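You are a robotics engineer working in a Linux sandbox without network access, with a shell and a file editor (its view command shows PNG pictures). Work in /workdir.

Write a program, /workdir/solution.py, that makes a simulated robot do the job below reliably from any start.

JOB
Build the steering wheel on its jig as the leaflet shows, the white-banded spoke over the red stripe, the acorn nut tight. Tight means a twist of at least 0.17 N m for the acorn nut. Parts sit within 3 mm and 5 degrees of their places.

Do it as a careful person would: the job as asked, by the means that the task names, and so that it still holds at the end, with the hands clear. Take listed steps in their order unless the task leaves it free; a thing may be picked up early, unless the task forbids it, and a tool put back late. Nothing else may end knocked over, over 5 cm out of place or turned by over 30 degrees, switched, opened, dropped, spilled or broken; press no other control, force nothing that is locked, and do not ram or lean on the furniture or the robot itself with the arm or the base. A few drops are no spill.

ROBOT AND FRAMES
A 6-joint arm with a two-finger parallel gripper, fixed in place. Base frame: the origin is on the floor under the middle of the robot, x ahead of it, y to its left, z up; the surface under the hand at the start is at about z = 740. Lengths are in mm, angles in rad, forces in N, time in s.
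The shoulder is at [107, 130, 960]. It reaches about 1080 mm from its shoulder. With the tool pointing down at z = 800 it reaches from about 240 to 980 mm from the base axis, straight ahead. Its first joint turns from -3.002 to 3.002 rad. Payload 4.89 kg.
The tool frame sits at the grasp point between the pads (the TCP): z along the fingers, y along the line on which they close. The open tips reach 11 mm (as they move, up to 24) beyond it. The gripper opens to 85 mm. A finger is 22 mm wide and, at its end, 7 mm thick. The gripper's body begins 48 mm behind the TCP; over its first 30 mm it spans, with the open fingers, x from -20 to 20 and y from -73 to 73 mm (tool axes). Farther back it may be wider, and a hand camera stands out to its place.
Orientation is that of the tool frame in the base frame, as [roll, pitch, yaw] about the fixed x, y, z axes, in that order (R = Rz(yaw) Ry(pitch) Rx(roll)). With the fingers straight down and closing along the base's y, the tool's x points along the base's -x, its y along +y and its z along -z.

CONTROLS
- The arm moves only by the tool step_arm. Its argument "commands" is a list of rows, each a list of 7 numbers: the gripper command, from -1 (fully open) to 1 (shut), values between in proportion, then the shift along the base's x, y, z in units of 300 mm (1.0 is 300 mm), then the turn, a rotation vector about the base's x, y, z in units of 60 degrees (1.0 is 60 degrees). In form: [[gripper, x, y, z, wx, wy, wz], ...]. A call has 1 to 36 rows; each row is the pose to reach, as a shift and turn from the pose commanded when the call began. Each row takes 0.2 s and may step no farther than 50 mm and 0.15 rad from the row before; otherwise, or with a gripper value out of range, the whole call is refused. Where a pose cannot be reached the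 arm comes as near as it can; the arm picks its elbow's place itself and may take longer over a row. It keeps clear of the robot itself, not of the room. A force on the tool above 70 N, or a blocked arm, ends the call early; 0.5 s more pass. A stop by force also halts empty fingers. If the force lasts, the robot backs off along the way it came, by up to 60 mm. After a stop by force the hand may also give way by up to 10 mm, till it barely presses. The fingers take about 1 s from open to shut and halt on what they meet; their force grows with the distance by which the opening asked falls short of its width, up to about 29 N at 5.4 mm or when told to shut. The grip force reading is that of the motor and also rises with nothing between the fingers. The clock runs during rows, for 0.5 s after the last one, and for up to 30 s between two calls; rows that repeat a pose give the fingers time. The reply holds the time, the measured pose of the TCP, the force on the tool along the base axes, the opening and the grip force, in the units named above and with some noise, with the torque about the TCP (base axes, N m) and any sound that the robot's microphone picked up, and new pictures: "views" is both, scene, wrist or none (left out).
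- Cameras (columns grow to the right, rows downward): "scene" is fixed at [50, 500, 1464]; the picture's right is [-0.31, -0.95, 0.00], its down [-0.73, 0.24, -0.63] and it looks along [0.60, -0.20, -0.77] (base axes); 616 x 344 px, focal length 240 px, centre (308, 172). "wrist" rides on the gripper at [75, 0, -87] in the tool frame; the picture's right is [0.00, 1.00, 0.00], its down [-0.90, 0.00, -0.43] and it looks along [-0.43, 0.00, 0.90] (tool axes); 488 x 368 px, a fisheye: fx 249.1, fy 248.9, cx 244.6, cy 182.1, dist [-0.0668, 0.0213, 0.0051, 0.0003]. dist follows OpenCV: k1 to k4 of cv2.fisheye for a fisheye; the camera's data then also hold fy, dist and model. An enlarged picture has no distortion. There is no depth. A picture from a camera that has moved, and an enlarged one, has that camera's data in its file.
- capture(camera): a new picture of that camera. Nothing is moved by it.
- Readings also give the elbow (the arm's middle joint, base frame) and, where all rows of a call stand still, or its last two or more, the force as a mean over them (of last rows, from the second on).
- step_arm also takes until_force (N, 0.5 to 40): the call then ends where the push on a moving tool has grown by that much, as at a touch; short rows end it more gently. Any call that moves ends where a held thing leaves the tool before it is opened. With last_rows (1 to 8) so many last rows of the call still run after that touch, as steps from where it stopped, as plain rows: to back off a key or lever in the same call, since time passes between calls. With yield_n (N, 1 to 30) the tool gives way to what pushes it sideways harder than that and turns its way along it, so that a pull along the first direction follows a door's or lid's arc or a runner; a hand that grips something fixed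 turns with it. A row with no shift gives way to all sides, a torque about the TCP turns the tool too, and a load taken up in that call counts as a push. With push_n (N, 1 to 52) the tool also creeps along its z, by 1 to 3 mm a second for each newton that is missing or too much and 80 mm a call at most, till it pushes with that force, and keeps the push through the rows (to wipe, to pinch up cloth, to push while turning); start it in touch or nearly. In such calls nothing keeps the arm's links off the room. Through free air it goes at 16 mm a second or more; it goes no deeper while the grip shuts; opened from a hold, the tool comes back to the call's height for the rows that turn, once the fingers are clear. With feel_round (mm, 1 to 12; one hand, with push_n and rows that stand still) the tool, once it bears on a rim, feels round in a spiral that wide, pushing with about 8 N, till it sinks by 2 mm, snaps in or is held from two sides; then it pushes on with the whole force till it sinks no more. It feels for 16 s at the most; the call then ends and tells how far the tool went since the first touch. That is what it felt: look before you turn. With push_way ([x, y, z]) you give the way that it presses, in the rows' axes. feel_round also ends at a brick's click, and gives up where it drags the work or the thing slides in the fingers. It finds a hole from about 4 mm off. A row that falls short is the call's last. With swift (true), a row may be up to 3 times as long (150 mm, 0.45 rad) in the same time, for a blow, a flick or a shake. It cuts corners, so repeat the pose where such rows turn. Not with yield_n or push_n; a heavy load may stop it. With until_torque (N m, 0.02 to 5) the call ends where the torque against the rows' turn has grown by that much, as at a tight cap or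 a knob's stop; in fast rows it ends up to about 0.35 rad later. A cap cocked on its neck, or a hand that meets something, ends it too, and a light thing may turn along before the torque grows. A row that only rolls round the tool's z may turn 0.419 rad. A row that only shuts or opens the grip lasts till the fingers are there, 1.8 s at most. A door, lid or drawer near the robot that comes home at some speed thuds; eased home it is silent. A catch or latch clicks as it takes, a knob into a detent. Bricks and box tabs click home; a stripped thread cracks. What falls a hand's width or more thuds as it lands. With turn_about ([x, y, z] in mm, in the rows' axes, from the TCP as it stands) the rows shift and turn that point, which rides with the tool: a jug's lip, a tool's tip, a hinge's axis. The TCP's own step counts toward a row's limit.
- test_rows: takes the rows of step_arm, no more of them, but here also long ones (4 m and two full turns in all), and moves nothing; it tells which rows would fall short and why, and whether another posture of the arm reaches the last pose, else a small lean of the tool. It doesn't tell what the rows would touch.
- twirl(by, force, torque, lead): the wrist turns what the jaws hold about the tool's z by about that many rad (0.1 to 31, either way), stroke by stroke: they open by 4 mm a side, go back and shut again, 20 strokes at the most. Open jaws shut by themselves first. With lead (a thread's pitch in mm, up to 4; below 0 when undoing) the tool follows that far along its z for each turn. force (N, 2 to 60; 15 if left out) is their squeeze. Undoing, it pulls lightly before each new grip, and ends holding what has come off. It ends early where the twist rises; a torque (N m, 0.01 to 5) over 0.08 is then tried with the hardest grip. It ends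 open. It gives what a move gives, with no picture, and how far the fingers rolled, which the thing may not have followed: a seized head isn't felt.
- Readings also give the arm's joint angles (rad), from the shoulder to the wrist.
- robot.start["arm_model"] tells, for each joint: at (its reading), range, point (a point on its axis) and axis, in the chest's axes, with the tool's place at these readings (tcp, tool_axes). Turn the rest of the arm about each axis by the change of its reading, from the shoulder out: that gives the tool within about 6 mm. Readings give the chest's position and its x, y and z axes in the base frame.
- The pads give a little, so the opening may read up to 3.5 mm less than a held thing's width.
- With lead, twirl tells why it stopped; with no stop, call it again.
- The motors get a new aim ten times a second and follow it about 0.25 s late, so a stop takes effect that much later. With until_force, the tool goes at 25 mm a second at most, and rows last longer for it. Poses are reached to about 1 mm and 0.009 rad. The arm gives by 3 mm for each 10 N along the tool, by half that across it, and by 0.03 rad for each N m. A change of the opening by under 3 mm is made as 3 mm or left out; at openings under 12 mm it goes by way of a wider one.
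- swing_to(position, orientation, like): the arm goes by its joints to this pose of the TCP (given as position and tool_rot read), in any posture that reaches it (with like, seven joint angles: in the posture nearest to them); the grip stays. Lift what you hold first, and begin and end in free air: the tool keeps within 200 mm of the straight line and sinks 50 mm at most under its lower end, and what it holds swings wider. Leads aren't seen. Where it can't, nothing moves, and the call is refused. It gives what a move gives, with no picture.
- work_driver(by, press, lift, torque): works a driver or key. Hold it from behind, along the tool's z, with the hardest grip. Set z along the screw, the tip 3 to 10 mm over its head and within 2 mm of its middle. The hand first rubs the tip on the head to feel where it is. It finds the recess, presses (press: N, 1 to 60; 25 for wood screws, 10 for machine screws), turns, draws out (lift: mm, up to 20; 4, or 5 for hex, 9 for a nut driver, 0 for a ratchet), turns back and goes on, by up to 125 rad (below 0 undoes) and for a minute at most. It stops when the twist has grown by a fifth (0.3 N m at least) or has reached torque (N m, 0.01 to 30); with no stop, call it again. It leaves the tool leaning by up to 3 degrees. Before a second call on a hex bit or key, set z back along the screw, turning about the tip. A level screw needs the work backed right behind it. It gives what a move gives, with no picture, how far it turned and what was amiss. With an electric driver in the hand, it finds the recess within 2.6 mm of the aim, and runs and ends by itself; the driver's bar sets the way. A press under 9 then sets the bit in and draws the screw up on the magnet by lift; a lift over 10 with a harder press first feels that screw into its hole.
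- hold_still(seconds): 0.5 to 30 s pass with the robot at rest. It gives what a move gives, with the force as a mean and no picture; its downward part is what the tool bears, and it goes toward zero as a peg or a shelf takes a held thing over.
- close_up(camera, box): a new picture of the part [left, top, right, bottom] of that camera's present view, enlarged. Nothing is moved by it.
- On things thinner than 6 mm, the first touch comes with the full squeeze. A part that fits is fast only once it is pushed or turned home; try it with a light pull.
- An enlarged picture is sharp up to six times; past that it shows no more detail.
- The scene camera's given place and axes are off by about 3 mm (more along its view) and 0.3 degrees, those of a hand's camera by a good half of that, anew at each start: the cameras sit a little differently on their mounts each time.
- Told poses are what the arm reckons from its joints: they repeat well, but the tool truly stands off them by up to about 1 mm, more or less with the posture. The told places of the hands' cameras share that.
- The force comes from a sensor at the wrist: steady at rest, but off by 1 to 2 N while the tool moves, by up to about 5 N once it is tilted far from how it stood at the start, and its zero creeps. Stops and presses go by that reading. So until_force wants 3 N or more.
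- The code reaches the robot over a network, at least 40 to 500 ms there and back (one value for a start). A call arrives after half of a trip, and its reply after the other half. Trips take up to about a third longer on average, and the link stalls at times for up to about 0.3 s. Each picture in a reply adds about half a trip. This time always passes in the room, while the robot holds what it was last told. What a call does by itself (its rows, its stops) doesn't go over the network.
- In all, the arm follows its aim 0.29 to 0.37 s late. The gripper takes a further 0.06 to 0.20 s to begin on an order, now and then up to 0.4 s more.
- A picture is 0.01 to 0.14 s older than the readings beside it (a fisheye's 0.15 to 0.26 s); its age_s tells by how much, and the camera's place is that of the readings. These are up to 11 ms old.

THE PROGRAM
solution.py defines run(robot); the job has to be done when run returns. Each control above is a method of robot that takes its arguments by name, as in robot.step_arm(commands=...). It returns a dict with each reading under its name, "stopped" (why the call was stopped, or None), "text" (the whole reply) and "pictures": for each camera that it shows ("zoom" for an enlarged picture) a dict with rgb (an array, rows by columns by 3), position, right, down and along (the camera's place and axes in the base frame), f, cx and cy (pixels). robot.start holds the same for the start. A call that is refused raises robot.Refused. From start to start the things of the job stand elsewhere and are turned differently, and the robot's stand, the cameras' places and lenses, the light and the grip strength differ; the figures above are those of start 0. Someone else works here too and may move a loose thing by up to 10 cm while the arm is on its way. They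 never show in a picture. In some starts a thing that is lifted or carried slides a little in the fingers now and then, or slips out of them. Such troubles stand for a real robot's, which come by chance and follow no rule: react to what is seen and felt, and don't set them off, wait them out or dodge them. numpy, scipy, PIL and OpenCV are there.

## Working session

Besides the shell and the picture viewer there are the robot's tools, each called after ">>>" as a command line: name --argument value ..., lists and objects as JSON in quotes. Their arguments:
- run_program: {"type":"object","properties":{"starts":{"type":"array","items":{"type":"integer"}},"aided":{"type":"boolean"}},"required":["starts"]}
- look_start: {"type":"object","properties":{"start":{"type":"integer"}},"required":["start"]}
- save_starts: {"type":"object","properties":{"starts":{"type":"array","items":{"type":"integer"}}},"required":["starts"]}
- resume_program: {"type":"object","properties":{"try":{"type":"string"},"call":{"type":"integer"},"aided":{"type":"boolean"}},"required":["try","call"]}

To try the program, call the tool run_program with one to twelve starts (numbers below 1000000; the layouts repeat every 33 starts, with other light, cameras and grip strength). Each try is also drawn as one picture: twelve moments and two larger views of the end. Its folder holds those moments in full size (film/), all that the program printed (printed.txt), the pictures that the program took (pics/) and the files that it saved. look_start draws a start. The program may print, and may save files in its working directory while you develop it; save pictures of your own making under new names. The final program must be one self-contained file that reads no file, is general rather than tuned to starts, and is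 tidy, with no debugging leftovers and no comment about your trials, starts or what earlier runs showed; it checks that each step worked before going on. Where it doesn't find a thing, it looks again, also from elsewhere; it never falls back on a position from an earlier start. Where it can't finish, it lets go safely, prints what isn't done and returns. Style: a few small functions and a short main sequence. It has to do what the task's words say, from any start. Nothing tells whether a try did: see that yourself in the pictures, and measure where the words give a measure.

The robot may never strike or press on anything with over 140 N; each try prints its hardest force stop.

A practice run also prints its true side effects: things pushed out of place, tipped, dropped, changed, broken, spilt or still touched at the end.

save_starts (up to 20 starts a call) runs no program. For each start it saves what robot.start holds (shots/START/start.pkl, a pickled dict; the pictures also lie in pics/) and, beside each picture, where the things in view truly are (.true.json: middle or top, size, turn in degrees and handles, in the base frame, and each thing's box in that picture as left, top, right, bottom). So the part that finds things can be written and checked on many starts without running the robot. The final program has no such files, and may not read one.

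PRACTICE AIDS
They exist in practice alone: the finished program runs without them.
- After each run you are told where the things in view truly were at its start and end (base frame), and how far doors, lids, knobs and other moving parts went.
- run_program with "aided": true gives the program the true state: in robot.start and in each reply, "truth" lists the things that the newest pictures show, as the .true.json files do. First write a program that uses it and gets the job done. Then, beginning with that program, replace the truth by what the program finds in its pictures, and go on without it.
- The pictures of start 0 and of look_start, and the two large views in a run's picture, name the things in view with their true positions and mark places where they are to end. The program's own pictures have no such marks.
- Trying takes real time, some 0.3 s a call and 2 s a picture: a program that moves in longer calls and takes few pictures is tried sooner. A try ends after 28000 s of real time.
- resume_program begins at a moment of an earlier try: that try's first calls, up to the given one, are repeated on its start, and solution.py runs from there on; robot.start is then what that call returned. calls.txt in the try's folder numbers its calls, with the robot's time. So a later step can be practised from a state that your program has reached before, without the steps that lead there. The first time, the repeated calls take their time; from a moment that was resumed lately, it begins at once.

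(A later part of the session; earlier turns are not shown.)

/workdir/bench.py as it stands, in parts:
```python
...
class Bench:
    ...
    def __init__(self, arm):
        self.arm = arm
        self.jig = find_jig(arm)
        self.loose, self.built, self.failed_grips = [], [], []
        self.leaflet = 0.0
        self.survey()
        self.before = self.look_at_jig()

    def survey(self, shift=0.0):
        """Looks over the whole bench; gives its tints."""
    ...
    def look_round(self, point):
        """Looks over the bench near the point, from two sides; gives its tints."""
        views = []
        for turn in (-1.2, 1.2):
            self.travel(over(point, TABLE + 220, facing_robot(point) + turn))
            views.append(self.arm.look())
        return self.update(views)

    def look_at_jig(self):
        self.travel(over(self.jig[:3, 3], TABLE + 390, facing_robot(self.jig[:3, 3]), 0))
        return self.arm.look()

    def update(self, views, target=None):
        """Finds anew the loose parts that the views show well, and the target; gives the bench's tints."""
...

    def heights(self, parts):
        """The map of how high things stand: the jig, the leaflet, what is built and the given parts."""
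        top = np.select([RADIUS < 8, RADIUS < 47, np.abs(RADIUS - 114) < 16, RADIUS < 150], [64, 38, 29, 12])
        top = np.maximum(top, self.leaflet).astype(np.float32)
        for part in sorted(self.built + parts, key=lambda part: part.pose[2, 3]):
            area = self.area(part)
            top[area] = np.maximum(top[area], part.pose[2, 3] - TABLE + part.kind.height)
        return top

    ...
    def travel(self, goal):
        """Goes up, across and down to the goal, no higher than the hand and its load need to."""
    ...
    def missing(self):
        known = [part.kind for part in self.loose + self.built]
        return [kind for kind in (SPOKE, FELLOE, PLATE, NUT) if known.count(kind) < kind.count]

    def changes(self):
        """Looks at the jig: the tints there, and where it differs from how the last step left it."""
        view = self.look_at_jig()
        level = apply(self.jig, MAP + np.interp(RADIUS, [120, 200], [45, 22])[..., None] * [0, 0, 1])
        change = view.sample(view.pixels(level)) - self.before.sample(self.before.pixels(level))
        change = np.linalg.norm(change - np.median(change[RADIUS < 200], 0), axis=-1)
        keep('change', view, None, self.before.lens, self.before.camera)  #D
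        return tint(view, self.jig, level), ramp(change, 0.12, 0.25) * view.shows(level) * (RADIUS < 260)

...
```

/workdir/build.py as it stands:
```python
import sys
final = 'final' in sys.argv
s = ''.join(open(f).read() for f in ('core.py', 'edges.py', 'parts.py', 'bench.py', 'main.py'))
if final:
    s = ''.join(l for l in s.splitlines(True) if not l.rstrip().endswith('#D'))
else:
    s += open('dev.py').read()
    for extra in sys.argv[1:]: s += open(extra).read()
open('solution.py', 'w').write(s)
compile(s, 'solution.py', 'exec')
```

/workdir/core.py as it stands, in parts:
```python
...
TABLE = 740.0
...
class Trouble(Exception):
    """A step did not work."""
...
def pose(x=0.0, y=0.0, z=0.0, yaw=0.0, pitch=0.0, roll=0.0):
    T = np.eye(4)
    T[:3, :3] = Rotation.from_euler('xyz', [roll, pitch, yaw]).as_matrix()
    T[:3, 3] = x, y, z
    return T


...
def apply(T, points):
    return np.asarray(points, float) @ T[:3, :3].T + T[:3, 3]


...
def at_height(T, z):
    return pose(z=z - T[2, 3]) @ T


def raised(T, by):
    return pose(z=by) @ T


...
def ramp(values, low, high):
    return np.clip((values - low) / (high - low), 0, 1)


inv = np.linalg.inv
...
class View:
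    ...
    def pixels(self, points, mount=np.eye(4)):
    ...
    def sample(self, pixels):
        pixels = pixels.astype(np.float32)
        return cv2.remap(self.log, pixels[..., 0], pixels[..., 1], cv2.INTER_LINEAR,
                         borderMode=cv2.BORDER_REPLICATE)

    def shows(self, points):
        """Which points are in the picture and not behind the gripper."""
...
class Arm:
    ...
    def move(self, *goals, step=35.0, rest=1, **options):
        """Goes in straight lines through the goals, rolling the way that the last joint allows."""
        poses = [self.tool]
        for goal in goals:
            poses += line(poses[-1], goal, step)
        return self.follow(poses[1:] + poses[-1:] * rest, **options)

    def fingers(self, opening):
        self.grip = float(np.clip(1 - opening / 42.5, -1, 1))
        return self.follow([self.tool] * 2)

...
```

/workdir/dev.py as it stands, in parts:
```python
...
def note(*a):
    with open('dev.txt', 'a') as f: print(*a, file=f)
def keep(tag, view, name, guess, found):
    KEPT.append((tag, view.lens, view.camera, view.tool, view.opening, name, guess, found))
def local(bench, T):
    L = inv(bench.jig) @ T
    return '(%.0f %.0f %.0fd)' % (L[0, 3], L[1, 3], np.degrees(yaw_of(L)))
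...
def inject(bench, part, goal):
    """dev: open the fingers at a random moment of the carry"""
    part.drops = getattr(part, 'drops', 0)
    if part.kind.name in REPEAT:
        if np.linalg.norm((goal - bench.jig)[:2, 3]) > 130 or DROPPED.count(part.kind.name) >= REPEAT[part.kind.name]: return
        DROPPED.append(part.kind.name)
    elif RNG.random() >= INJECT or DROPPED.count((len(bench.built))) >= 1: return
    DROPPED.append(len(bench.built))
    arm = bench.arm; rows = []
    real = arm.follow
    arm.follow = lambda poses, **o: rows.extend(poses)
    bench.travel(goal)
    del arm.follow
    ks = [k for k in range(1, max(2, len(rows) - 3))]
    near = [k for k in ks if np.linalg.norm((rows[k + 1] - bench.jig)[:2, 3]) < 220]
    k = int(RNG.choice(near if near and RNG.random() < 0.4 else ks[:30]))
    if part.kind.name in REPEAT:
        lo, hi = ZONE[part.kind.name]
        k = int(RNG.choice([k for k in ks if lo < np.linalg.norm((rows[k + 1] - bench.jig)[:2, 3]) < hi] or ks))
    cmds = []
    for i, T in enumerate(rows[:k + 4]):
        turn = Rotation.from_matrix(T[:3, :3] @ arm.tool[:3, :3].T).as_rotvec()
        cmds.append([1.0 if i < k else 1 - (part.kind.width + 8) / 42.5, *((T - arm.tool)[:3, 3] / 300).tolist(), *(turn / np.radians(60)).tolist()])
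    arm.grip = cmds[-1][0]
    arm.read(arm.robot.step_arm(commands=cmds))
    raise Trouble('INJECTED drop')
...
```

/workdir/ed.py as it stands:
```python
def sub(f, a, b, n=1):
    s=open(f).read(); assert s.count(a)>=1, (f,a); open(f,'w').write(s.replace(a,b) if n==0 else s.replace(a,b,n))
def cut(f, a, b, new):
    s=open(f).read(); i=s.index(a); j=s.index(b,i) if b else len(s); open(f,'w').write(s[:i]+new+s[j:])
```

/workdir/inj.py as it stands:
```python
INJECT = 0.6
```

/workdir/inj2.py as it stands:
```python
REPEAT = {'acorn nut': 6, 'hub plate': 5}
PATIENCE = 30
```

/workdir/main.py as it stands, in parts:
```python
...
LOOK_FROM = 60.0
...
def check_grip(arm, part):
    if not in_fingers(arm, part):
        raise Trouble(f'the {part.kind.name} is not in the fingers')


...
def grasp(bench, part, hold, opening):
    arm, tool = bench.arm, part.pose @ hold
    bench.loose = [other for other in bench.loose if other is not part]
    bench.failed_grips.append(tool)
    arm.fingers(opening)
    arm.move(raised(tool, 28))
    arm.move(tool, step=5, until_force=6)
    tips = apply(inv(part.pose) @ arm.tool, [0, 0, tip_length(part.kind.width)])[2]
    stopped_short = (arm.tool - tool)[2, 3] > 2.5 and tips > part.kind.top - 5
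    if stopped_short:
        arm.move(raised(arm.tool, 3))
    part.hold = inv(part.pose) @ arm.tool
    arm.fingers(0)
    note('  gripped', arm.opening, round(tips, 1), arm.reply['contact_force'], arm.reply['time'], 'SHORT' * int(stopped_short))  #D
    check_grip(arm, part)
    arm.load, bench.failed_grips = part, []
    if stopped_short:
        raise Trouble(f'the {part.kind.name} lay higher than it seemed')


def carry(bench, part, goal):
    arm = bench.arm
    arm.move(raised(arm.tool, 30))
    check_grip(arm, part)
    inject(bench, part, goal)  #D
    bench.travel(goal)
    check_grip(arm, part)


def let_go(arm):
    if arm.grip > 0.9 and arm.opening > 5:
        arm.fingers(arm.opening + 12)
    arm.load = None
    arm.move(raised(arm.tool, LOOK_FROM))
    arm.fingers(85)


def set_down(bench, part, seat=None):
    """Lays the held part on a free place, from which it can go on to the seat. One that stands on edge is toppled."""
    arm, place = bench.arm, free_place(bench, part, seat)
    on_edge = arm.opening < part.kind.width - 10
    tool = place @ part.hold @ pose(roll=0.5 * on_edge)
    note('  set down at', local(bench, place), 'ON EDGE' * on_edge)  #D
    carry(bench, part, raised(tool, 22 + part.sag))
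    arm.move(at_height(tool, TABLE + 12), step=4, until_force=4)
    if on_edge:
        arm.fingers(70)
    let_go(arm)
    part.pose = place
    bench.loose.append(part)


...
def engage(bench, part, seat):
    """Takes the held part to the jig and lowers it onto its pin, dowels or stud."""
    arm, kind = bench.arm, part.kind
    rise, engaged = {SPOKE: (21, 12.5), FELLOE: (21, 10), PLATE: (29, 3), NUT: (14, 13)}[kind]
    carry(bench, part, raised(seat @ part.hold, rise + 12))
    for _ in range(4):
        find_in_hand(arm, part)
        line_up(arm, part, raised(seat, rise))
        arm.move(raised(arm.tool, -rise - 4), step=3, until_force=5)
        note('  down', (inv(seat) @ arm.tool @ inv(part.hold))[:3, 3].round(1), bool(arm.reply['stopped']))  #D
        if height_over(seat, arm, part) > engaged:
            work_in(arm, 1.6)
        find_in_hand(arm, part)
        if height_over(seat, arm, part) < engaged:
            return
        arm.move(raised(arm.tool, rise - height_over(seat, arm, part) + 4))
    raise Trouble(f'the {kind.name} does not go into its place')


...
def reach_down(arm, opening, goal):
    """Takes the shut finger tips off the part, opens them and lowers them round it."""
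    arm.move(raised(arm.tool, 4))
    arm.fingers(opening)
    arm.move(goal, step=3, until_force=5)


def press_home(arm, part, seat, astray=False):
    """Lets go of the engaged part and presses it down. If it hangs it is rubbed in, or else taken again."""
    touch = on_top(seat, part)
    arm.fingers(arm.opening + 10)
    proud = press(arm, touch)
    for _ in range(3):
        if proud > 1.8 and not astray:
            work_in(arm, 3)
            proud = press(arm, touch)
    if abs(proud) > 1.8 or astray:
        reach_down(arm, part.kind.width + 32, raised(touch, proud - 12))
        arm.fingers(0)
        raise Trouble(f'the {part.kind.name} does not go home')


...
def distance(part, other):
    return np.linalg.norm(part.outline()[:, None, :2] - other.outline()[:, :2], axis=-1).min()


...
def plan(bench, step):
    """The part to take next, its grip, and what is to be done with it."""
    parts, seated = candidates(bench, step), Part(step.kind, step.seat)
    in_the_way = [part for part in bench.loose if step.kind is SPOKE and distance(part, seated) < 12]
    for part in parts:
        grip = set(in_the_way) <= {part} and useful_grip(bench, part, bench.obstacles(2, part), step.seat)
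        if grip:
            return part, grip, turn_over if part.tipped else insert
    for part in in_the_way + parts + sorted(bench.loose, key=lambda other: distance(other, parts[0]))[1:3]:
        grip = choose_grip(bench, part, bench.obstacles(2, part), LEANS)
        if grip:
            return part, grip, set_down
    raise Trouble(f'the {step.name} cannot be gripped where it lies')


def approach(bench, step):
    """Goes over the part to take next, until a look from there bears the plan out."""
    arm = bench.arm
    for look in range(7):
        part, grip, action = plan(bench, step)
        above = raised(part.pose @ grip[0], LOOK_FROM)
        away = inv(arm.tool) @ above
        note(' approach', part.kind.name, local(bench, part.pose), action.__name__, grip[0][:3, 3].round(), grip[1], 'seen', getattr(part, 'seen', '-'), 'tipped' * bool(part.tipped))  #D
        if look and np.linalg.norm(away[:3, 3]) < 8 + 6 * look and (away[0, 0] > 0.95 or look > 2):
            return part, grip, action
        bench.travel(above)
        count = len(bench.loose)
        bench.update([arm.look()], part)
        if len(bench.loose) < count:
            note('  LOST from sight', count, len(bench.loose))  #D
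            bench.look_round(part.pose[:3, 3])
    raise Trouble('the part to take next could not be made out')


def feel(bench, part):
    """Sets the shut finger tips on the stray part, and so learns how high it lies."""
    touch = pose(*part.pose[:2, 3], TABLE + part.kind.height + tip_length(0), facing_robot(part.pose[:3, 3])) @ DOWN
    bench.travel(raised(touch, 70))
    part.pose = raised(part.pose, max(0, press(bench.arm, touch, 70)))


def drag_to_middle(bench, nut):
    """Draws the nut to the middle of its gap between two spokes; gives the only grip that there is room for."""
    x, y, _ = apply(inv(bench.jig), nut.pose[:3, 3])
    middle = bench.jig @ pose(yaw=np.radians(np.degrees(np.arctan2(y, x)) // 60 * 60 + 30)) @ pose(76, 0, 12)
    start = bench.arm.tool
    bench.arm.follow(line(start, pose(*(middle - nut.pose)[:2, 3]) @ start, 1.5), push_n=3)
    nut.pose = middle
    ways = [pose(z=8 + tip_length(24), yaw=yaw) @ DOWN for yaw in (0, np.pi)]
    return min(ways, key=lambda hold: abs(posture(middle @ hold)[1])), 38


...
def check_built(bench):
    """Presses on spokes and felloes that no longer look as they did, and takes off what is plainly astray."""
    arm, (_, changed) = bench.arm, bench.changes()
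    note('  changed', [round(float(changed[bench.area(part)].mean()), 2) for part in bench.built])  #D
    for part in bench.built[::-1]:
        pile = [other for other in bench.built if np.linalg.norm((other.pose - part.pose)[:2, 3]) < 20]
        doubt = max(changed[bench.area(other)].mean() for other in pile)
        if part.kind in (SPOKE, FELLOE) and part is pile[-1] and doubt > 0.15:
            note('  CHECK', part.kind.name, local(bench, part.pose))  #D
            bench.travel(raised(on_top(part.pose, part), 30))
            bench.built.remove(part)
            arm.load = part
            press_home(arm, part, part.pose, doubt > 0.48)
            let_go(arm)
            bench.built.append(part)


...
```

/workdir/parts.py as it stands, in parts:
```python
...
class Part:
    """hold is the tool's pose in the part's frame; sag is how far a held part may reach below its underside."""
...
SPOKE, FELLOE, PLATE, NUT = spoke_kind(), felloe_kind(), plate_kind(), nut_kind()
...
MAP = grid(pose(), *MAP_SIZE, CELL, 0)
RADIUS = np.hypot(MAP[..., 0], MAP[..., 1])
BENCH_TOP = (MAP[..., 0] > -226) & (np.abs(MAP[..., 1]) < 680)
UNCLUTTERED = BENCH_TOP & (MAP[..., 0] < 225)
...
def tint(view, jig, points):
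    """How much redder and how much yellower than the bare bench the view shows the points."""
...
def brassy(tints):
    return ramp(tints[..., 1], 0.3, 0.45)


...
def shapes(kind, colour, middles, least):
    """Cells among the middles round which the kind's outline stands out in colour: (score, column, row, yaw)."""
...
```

```bash
cd /workdir && python - <<'E'
from ed import *
sub('main.py',"""    arm.load, bench.failed_grips = part, []
    if stopped_short""","""    arm.load = part
    if stopped_short""")
cut('main.py','def carry(','def let_go(','''def carry(bench, part, goal):
    arm = bench.arm
    arm.move(raised(arm.tool, 12))
    if arm.reply['contact_force'][2] < -12:
        arm.load = None
        raise Trouble(f'the {part.kind.name} is stuck')
    arm.move(raised(arm.tool, 18))
    check_grip(arm, part)
    bench.failed_grips = []
    inject(bench, part, goal)  #D
    bench.travel(goal)
    check_grip(arm, part)


''')
sub('main.py',"""    on_edge = arm.opening < part.kind.width - 10
    tool = place @ part.hold @ pose(roll=0.5 * on_edge)
    note('  set down at', local(bench, place), 'ON EDGE' * on_edge)  #D
    carry(bench, part, raised(tool, 22 + part.sag))
    arm.move(at_height(tool, TABLE + 12), step=4, until_force=4)
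""","""    carry(bench, part, raised(place @ part.hold, 22 + part.sag))
    on_edge = arm.opening < part.kind.width - 5
    note('  set down at', local(bench, place), 'ON EDGE' * on_edge)  #D
    tool = arm.tool @ pose(roll=0.5 * on_edge)
    arm.move(tool, at_height(tool, TABLE + 12), step=4, until_force=4)
""")
sub('main.py',"""    carry(bench, part, raised(seat @ part.hold, rise + 12))
    for _ in range(4):
""","""    above = raised(seat @ part.hold, rise + 12)
    if kind is PLATE:
        way_in = bench.between_spokes(part, min(250, np.linalg.norm((part.pose - seat)[:2, 3])))
        carry(bench, part, pose(*(way_in - seat)[:2, 3], -45) @ above)
    carry(bench, part, above)
    for _ in range(4):
""")
sub('main.py','''    """Takes the held part to the jig and lowers it onto its pin, dowels or stud."""
''','''    """Takes the held part to the jig and lowers it onto its pin, dowels or stud.

    The heavy plate comes in between two handles: its weight on one would lever that spoke out.
    """
''')
sub('main.py',"""    x, y, _ = apply(inv(bench.jig), nut.pose[:3, 3])
    middle = bench.jig @ pose(yaw=np.radians(np.degrees(np.arctan2(y, x)) // 60 * 60 + 30)) @ pose(76, 0, 12)
    start = bench.arm.tool
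""","""    start, middle = bench.arm.tool, raised(bench.between_spokes(nut, 76), 12)
""")
sub('main.py',"""    if abs(proud) > 1.8 or astray:
        reach_down(arm, part.kind.width + 32, raised(touch, proud - 12))
        arm.fingers(0)
        raise Trouble(f'the {part.kind.name} does not go home')
""","""    if proud < -1.8:
        raise Trouble(f'the {part.kind.name} is not in its place')
    if proud > 1.8 or astray:
        reach_down(arm, part.kind.width + 32, raised(touch, proud - 12))
        arm.fingers(0)
        raise Trouble(f'the {part.kind.name} does not go home')
""")
cut('main.py','def approach(','def feel(','''def approach(bench, step):
    """Goes over the part to take next, until a look from there bears the plan out."""
    arm = bench.arm
    for look in range(7):
        part, grip, action = plan(bench, step)
        above = raised(part.pose @ grip[0], LOOK_FROM)
        away = inv(arm.tool) @ above
        note(' approach', part.kind.name, local(bench, part.pose), action.__name__, grip[0][:3, 3].round(), grip[1], 'seen', getattr(part, 'seen', '-'), 'tipped' * bool(part.tipped))  #D
        if look and np.linalg.norm(away[:3, 3]) < 8 + 6 * look and (away[0, 0] > 0.95 or look > 2):
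            break
        bench.travel(above)
        if look < 6:
            count = len(bench.loose)
            bench.update([arm.look()], part)
            if len(bench.loose) < count:
                note('  LOST from sight', count, len(bench.loose))  #D
                bench.look_round(part.pose[:3, 3])
    return part, grip, action


''')
sub('main.py',"""    in_the_way = [part for part in bench.loose if step.kind is SPOKE and distance(part, seated) < 12]
""","""    nearest = sorted(bench.loose, key=lambda part: np.linalg.norm((part.pose - bench.arm.tool)[:2, 3]))
    in_the_way = [part for part in nearest if step.kind is SPOKE and distance(part, seated) < 12]
""")
sub('main.py',"arm, (_, changed) = bench.arm, bench.changes()","arm, changed = bench.arm, bench.changes(bench.look_at_jig(), bench.before)")
sub('bench.py',"        self.before = self.look_at_jig()\n","        self.bare = self.before = self.look_at_jig()\n")
sub('bench.py',"    def heights(self, parts):",'''    def between_spokes(self, part, radius):
        """The pose at that radius in the middle of the gap between two spokes in which the part lies."""
        x, y, _ = apply(inv(self.jig), part.pose[:3, 3])
        return self.jig @ pose(yaw=np.radians(np.degrees(np.arctan2(y, x)) // 60 * 60 + 30)) @ pose(radius)

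    def heights(self, parts):''')
cut('bench.py','    def changes(self):',None,'''    def changes(self, view, earlier):
        """Where on the map the view of the jig differs from the earlier one."""
        points = apply(self.jig, JIG_TOP)
        change = view.sample(view.pixels(points)) - earlier.sample(earlier.pixels(points))
        change = np.linalg.norm(change - np.median(change[RADIUS < 200], 0), axis=-1)
        keep('change', view, None, earlier.lens, earlier.camera)  #D
        return ramp(change, 0.12, 0.25) * view.shows(points) * (RADIUS < 260)

    def stray_in(self, tints, new, least):
        """The missing part that best accounts for what is new in the tints, if there is one."""
        new = new * UNCLUTTERED * (self.heights(self.loose) == self.heights([]))
        found = [(score, Part(kind, self.jig @ pose(*MAP[row, column], yaw), 35)) for kind in self.missing()
                 for colour in [brassy(tints) if kind in (PLATE, NUT) else ramp(tints[..., 0], 0.1, 0.25)]
                 for score, column, row, yaw in shapes(kind, np.minimum(colour, 0.3 + new), UNCLUTTERED, least)]
        note('  STRAY look', [(round(float(s), 2), p.kind.name, local(self, p.pose)) for s, p in sorted(found, key=lambda f: -f[0])[:3]], self.arm.reply['time'])  #D
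        keep('stray', self.before, None, tints.astype(np.float16), new.astype(np.float16))  #D
        return max(found, key=lambda item: item[0])[1] if found else None

    def find_stray(self, point):
        """Looks for a missing part that lies askew: on the jig, near the point, or farther off."""
        near, off_jig = self.look_round(point), self.heights([]) == 0
        note('  COUNT', len(self.loose) + len(self.built), [k.name for k in self.missing()])  #D
        if not self.missing():
            return None
        view = self.look_at_jig()
        not_rim = np.maximum(self.changes(view, self.bare), np.abs(RADIUS - 114) > 22)
        new = np.minimum(self.changes(view, self.before), not_rim)
        return (self.stray_in(tint(view, self.jig, apply(self.jig, JIG_TOP)), new, 0.38)
                or self.stray_in(near, off_jig, 0.38) or self.stray_in(self.survey(), off_jig, 0.32))
''')
sub('parts.py',"BENCH_TOP = ","JIG_TOP = MAP + np.interp(RADIUS, [120, 200], [45, 22])[..., None] * [0, 0, 1]\nBENCH_TOP = ")
sub('dev.py',"""        if np.linalg.norm((goal - bench.jig)[:2, 3]) > 130 or""","""        if np.linalg.norm((goal - bench.jig)[:2, 3]) > 130 or""")
open('inj2.py','w').write("REPEAT = {'hub plate': 6}\nPATIENCE = 30\n")
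E
python build.py inj2.py; grep -n "def engage" -A22 main.py | head -30
```

```text
240:def engage(bench, part, seat):
241-    """Takes the held part to the jig and lowers it onto its pin, dowels or stud.
242-
243-    The heavy plate comes in between two handles: its weight on one would lever that spoke out.
244-    """
245-    arm, kind = bench.arm, part.kind
246-    rise, engaged = {SPOKE: (21, 12.5), FELLOE: (21, 10), PLATE: (29, 3), NUT: (14, 13)}[kind]
247-    above = raised(seat @ part.hold, rise + 12)
248-    if kind is PLATE:
249-        way_in = bench.between_spokes(part, min(250, np.linalg.norm((part.pose - seat)[:2, 3])))
250-        carry(bench, part, pose(*(way_in - seat)[:2, 3], -45) @ above)
251-    carry(bench, part, above)
252-    for _ in range(4):
253-        find_in_hand(arm, part)
254-        line_up(arm, part, raised(seat, rise))
255-        arm.move(raised(arm.tool, -rise - 4), step=3, until_force=5)
256-        note('  down', (inv(seat) @ arm.tool @ inv(part.hold))[:3, 3].round(1), bool(arm.reply['stopped']))  #D
257-        if height_over(seat, arm, part) > engaged:
258-            work_in(arm, 1.6)
259-        find_in_hand(arm, part)
260-        if height_over(seat, arm, part) < engaged:
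261-            return
262-        arm.move(raised(arm.tool, rise - height_over(seat, arm, part) + 4))
```

```bash
cd /workdir && python - <<'E'
from ed import *
sub('main.py',"""        way_in = bench.between_spokes(part, min(250, np.linalg.norm((part.pose - seat)[:2, 3])))
        carry(bench, part, pose(*(way_in - seat)[:2, 3], -45) @ above)
""","""        carry(bench, part, pose(*(bench.between_spokes(part, 200) - seat)[:2, 3], -45) @ above)
""")
E
python build.py inj2.py
```

```text
(no output)
```

>>> run_program --starts '[4,12,17,16,2,10]'

```text
start 4: the program ran to its end; ended at 1517 s after 668 calls; force stops 0; side effects: none; picture: runs/028_start4/film.png
truly, at the start (base frame, mm): king spoke middle [371.0, 372.0, 749.0], turned 137.0 degrees; wheel spoke middle [465.0, 381.0, 749.0], turned 146.0 degrees; wheel spoke middle [663.0, 365.0, 749.0], turned -150.0 degrees; wheel spoke middle [570.0, 481.0, 749.0], turned -169.0 degrees; wheel spoke middle [341.0, 225.0, 749.0], turned 140.0 degrees; wheel spoke middle [397.0, 263.0, 749.0], turned -44.0 degrees; rim felloe middle [647.0, -66.0, 749.0], turned -133.0 degrees; rim felloe middle [849.0, -271.0, 749.0], turned -143.0 degrees; rim felloe middle [780.0, -67.0, 749.0], turned 46.0 degrees; rim felloe middle [984.0, -183.0, 749.0], turned 62.0 degrees; rim felloe middle [853.0, -40.0, 749.0], turned 36.0 degrees; rim felloe middle [1017.0, -31.0, 749.0], turned 144.0 degrees; hub plate middle [866.0, 111.0, 748.0], turned 89.0 degrees; acorn nut middle [929.0, -4.0, 753.0], turned 139.0 degrees
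truly, at the end (base frame, mm): king spoke middle [726.0, 231.0, 769.0], turned 45.0 degrees; wheel spoke middle [578.0, 82.0, 769.0], turned -135.0 degrees; wheel spoke middle [625.0, 258.0, 769.0], turned 105.0 degrees; wheel spoke middle [754.0, 130.0, 769.0], turned -15.0 degrees; wheel spoke middle [679.0, 55.0, 769.0], turned -75.0 degrees; wheel spoke middle [550.0, 184.0, 769.0], turned 165.0 degrees; rim felloe middle [729.0, 233.0, 778.0], turned 45.0 degrees; rim felloe middle [576.0, 80.0, 778.0], turned -135.0 degrees; rim felloe middle [625.0, 261.0, 778.0], turned 106.0 degrees; rim felloe middle [680.0, 54.0, 778.0], turned -76.0 degrees; rim felloe middle [548.0, 184.0, 778.0], turned 164.0 degrees; rim felloe middle [756.0, 129.0, 778.0], turned -16.0 degrees; hub plate middle [652.0, 157.0, 785.0], turned -103.0 degrees; acorn nut middle [652.0, 157.0, 806.0], turned 118.0 degrees

start 12: the program ran to its end; ended at 1666 s after 757 calls; force stops 0; side effects: none; picture: runs/028_start12/film.png
truly, at the start (base frame, mm): king spoke middle [495.0, 793.0, 749.0], turned 21.0 degrees; wheel spoke middle [414.0, 656.0, 749.0], turned 116.0 degrees; wheel spoke middle [681.0, 589.0, 749.0], turned -63.0 degrees; wheel spoke middle [534.0, 497.0, 749.0], turned -122.0 degrees; wheel spoke middle [378.0, 407.0, 749.0], turned 146.0 degrees; wheel spoke middle [374.0, 559.0, 749.0], turned 115.0 degrees; rim felloe middle [681.0, 77.0, 749.0], turned 45.0 degrees; rim felloe middle [900.0, -93.0, 749.0], turned 61.0 degrees; rim felloe middle [755.0, 157.0, 749.0], turned 28.0 degrees; rim felloe middle [934.0, 56.0, 749.0], turned 178.0 degrees; rim felloe middle [842.0, 204.0, 749.0], turned 41.0 degrees; rim felloe middle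 [1061.0, 201.0, 749.0], turned -91.0 degrees; hub plate middle [865.0, 369.0, 748.0], turned -32.0 degrees; acorn nut middle [934.0, 233.0, 753.0], turned -143.0 degrees
truly, at the end (base frame, mm): king spoke middle [726.0, 443.0, 769.0], turned 45.0 degrees; wheel spoke middle [754.0, 342.0, 769.0], turned -15.0 degrees; wheel spoke middle [625.0, 470.0, 769.0], turned 105.0 degrees; wheel spoke middle [552.0, 396.0, 769.0], turned 165.0 degrees; wheel spoke middle [578.0, 295.0, 769.0], turned -135.0 degrees; wheel spoke middle [679.0, 268.0, 769.0], turned -75.0 degrees; rim felloe middle [548.0, 397.0, 778.0], turned 165.0 degrees; rim felloe middle [679.0, 265.0, 778.0], turned -74.0 degrees; rim felloe middle [624.0, 473.0, 778.0], turned 105.0 degrees; rim felloe middle [576.0, 293.0, 778.0], turned -135.0 degrees; rim felloe middle [727.0, 446.0, 778.0], turned 45.0 degrees; rim felloe middle [756.0, 342.0, 778.0], turned -16.0 degrees; hub plate middle [653.0, 369.0, 785.0], turned 63.0 degrees; acorn nut middle [652.0, 369.0, 806.0], turned -157.0 degrees

start 17: the program ran to its end; ended at 1459 s after 673 calls; force stops 0; side effects: none; picture: runs/028_start17/film.png
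truly, at the start (base frame, mm): king spoke middle [401.0, 301.0, 749.0], turned 31.0 degrees; wheel spoke middle [280.0, 486.0, 749.0], turned -17.0 degrees; wheel spoke middle [506.0, 565.0, 749.0], turned -34.0 degrees; wheel spoke middle [767.0, 254.0, 749.0], turned -45.0 degrees; wheel spoke middle [316.0, 156.0, 749.0], turned 144.0 degrees; wheel spoke middle [241.0, 361.0, 749.0], turned -48.0 degrees; rim felloe middle [626.0, -117.0, 749.0], turned 32.0 degrees; rim felloe middle [740.0, -221.0, 749.0], turned -121.0 degrees; rim felloe middle [717.0, -82.0, 749.0], turned 45.0 degrees; rim felloe middle [853.0, -194.0, 749.0], turned 52.0 degrees; rim felloe middle [757.0, -31.0, 749.0], turned 47.0 degrees; rim felloe middle [1002.0, 109.0, 749.0], turned -112.0 degrees; hub plate middle [794.0, 93.0, 748.0], turned 165.0 degrees; acorn nut middle [938.0, -86.0, 753.0], turned -137.0 degrees
truly, at the end (base frame, mm): king spoke middle [655.0, 231.0, 769.0], turned 45.0 degrees; wheel spoke middle [683.0, 130.0, 769.0], turned -15.0 degrees; wheel spoke middle [608.0, 55.0, 769.0], turned -75.0 degrees; wheel spoke middle [481.0, 184.0, 769.0], turned 165.0 degrees; wheel spoke middle [554.0, 258.0, 769.0], turned 105.0 degrees; wheel spoke middle [507.0, 83.0, 769.0], turned -135.0 degrees; rim felloe middle [477.0, 185.0, 778.0], turned 165.0 degrees; rim felloe middle [505.0, 80.0, 778.0], turned -135.0 degrees; rim felloe middle [554.0, 261.0, 778.0], turned 105.0 degrees; rim felloe middle [685.0, 130.0, 778.0], turned -16.0 degrees; rim felloe middle [657.0, 233.0, 778.0], turned 46.0 degrees; rim felloe middle [609.0, 53.0, 778.0], turned -74.0 degrees; hub plate middle [581.0, 157.0, 785.0], turned -137.0 degrees; acorn nut middle [581.0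, 157.0, 806.0], turned -57.0 degrees

start 16: the program ran to its end; ended at 2220 s after 987 calls; force stops 0; side effects: none; picture: runs/028_start16/film.png
truly, at the start (base frame, mm): king spoke middle [267.0, 507.0, 749.0], turned -50.0 degrees; wheel spoke middle [275.0, 364.0, 749.0], turned 171.0 degrees; wheel spoke middle [504.0, 634.0, 749.0], turned 154.0 degrees; wheel spoke middle [706.0, 408.0, 749.0], turned 142.0 degrees; wheel spoke middle [477.0, 499.0, 749.0], turned -74.0 degrees; wheel spoke middle [362.0, 258.0, 749.0], turned -131.0 degrees; rim felloe middle [628.0, -76.0, 749.0], turned -81.0 degrees; rim felloe middle [870.0, -207.0, 749.0], turned 102.0 degrees; rim felloe middle [676.0, 32.0, 749.0], turned 49.0 degrees; rim felloe middle [1011.0, 31.0, 749.0], turned -38.0 degrees; rim felloe middle [753.0, 103.0, 749.0], turned 69.0 degrees; rim felloe middle [812.0, -64.0, 749.0], turned 7.0 degrees; hub plate middle [812.0, 223.0, 748.0], turned 85.0 degrees
truly, at the end (base frame, mm): king spoke middle [655.0, 302.0, 769.0], turned 45.0 degrees; wheel spoke middle [608.0, 126.0, 769.0], turned -75.0 degrees; wheel spoke middle [683.0, 201.0, 769.0], turned -15.0 degrees; wheel spoke middle [507.0, 154.0, 769.0], turned -135.0 degrees; wheel spoke middle [480.0, 255.0, 769.0], turned 165.0 degrees; wheel spoke middle [555.0, 328.0, 769.0], turned 105.0 degrees; rim felloe middle [554.0, 331.0, 778.0], turned 105.0 degrees; rim felloe middle [504.0, 152.0, 778.0], turned -135.0 degrees; rim felloe middle [685.0, 201.0, 778.0], turned -16.0 degrees; rim felloe middle [608.0, 124.0, 778.0], turned -74.0 degrees; rim felloe middle [657.0, 304.0, 778.0], turned 44.0 degrees; rim felloe middle [478.0, 256.0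, 778.0], turned 165.0 degrees; hub plate middle [582.0, 228.0, 785.0], turned -107.0 degrees; acorn nut middle [581.0, 228.0, 806.0], turned 5.0 degrees

start 2: the program ran to its end; ended at 1939 s after 863 calls; force stops 0; side effects: none; picture: runs/028_start2/film.png
truly, at the start (base frame, mm): king spoke middle [250.0, 548.0, 749.0], turned -65.0 degrees; wheel spoke middle [327.0, 357.0, 749.0], turned 30.0 degrees; wheel spoke middle [357.0, 755.0, 749.0], turned -144.0 degrees; wheel spoke middle [455.0, 532.0, 749.0], turned -148.0 degrees; wheel spoke middle [231.0, 455.0, 749.0], turned -36.0 degrees; wheel spoke middle [457.0, 730.0, 749.0], turned -117.0 degrees; rim felloe middle [481.0, 140.0, 749.0], turned 33.0 degrees; rim felloe middle [736.0, -70.0, 749.0], turned 45.0 degrees; rim felloe middle [648.0, 162.0, 749.0], turned 82.0 degrees; rim felloe middle [747.0, 40.0, 749.0], turned -152.0 degrees; rim felloe middle [703.0, 436.0, 749.0], turned -110.0 degrees; rim felloe middle [895.0, 11.0, 749.0], turned -133.0 degrees; hub plate middle [841.0, 179.0, 748.0], turned 146.0 degrees; acorn nut middle [704.0, -123.0, 753.0], turned 36.0 degrees
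truly, at the end (base frame, mm): king spoke middle [620.0, 408.0, 769.0], turned 45.0 degrees; wheel spoke middle [519.0, 435.0, 769.0], turned 105.0 degrees; wheel spoke middle [648.0, 307.0, 769.0], turned -15.0 degrees; wheel spoke middle [445.0, 361.0, 769.0], turned 165.0 degrees; wheel spoke middle [471.0, 260.0, 769.0], turned -136.0 degrees; wheel spoke middle [573.0, 232.0, 769.0], turned -75.0 degrees; rim felloe middle [622.0, 410.0, 778.0], turned 44.0 degrees; rim felloe middle [469.0, 258.0, 778.0], turned -136.0 degrees; rim felloe middle [650.0, 307.0, 778.0], turned -16.0 degrees; rim felloe middle [443.0, 361.0, 778.0], turned 165.0 degrees; rim felloe middle [518.0, 438.0, 778.0], turned 105.0 degrees; rim felloe middle [573.0, 230.0, 778.0], turned -74.0 degrees; hub plate middle [546.0, 335.0, 785.0], turned 134.0 degrees; acorn nut middle [546.0, 334.0, 806.0], turned -38.0 degrees

start 10: the program ran to its end; ended at 1879 s after 831 calls; force stops 0; side effects: none; picture: runs/028_start10/film.png
truly, at the start (base frame, mm): king spoke middle [255.0, 500.0, 749.0], turned 131.0 degrees; wheel spoke middle [432.0, 573.0, 749.0], turned 145.0 degrees; wheel spoke middle [335.0, 554.0, 749.0], turned 142.0 degrees; wheel spoke middle [584.0, 581.0, 749.0], turned -75.0 degrees; wheel spoke middle [222.0, 357.0, 749.0], turned -46.0 degrees; wheel spoke middle [371.0, 371.0, 749.0], turned 50.0 degrees; rim felloe middle [625.0, 38.0, 749.0], turned 20.0 degrees; rim felloe middle [725.0, -100.0, 749.0], turned 43.0 degrees; rim felloe middle [968.0, 117.0, 749.0], turned 120.0 degrees; rim felloe middle [766.0, 119.0, 749.0], turned -15.0 degrees; rim felloe middle [528.0, 155.0, 749.0], turned 59.0 degrees; rim felloe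 middle [891.0, 245.0, 749.0], turned 153.0 degrees; hub plate middle [757.0, 309.0, 748.0], turned -50.0 degrees; acorn nut middle [632.0, 164.0, 753.0], turned 3.0 degrees
truly, at the end (base frame, mm): king spoke middle [620.0, 408.0, 769.0], turned 45.0 degrees; wheel spoke middle [518.0, 435.0, 769.0], turned 106.0 degrees; wheel spoke middle [573.0, 232.0, 769.0], turned -75.0 degrees; wheel spoke middle [472.0, 260.0, 769.0], turned -135.0 degrees; wheel spoke middle [648.0, 307.0, 769.0], turned -15.0 degrees; wheel spoke middle [446.0, 361.0, 769.0], turned 165.0 degrees; rim felloe middle [517.0, 438.0, 778.0], turned 105.0 degrees; rim felloe middle [573.0, 230.0, 778.0], turned -74.0 degrees; rim felloe middle [650.0, 307.0, 778.0], turned -16.0 degrees; rim felloe middle [442.0, 362.0, 778.0], turned 165.0 degrees; rim felloe middle [622.0, 410.0, 778.0], turned 44.0 degrees; rim felloe middle [470.0, 258.0, 778.0], turned -135.0 degrees; hub plate middle [546.0, 334.0, 785.0], turned -46.0 degrees; acorn nut middle [546.0, 334.0, 806.0], turned -37.0 degrees
```

```bash
cd /workdir; grep -h "TROUBLE" runs/028_*/dev.txt | sed 's/|.*//' | sort | uniq -c | sort -rn; grep -hc "CHECK" runs/028_*/dev.txt; grep -h "ON EDGE\|SHORT\|SURVEY\|LOST" runs/028_*/dev.txt | cut -c1-80 | sort | uniq -c | head -20; python build.py inj.py
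```

```text
     36   TROUBLE INJECTED drop 
     23   TROUBLE the hub plate is not in the fingers 
      6   TROUBLE the hub plate lay higher than it seemed 
      2   TROUBLE the felloe 6 was not found 
      1   TROUBLE the spoke does not sit in the fingers as it should 
      1   TROUBLE the hub plate does not sit in the fingers as it should 
      1   TROUBLE the felloe is not in the fingers 
      1   TROUBLE the felloe does not sit in the fingers as it should 
      1   TROUBLE the arm was stopped on its way: stopped in row 8: the held thing left the tool; the commanded pose is now the measured one 
      1   TROUBLE the arm was stopped on its way: stopped in row 6: the held thing left the tool; the commanded pose is now the measured one 
      1   TROUBLE the arm was stopped on its way: stopped in row 11: the held thing left the tool; the commanded pose is now the measured one 
      1   TROUBLE the acorn nut does not go into its place 
16
6
37
2
13
3
      1   LOST from sight 2 1
      4   LOST from sight 3 2
      1   LOST from sight 7 6
      5   SURVEY
      1   gripped 0.0 10.0 [0.5, -0.5, 4.3] 906.9 SHORT
      1   gripped 0.0 10.3 [0.4, 0.2, 6.7] 1128.4 SHORT
      1   gripped 0.0 10.5 [0.0, -0.7, 4.0] 1172.3 SHORT
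      1   gripped 0.0 10.5 [1.0, -0.4, 6.2] 1086.9 SHORT
      1   gripped 0.0 10.6 [-1.6, 1.1, 4.4] 987.0 SHORT
      1   gripped 0.0 10.9 [-0.8, 1.9, 5.5] 1725.6 SHORT
      1   gripped 0.0 10.9 [1.2, 0.9, 4.5] 832.8 SHORT
      1   gripped 0.0 11.1 [0.1, 0.3, 3.8] 1394.6 SHORT
      1   gripped 0.0 11.3 [-0.6, 0.2, -0.3] 1329.5 SHORT
      1   gripped 0.0 11.3 [0.4, 0.2, 1.6] 1289.3 SHORT
      1   gripped 0.0 11.8 [-0.8, 0.4, 0.1] 945.7 SHORT
      1   gripped 36.3 11.4 [-0.1, -1.0, -1.1] 1180.2 SHORT
      1   gripped 36.3 11.4 [-1.1, 1.1, 0.0] 1164.5 SHORT
      1   gripped 36.4 11.0 [1.2, -0.3, -0.1] 958.8 SHORT
      1   gripped 36.4 11.1 [-0.9, 1.3, 0.2] 1376.6 SHORT
      1   gripped 36.4 12.1 [-0.3, 1.4, -0.1] 1545.7 SHORT
```

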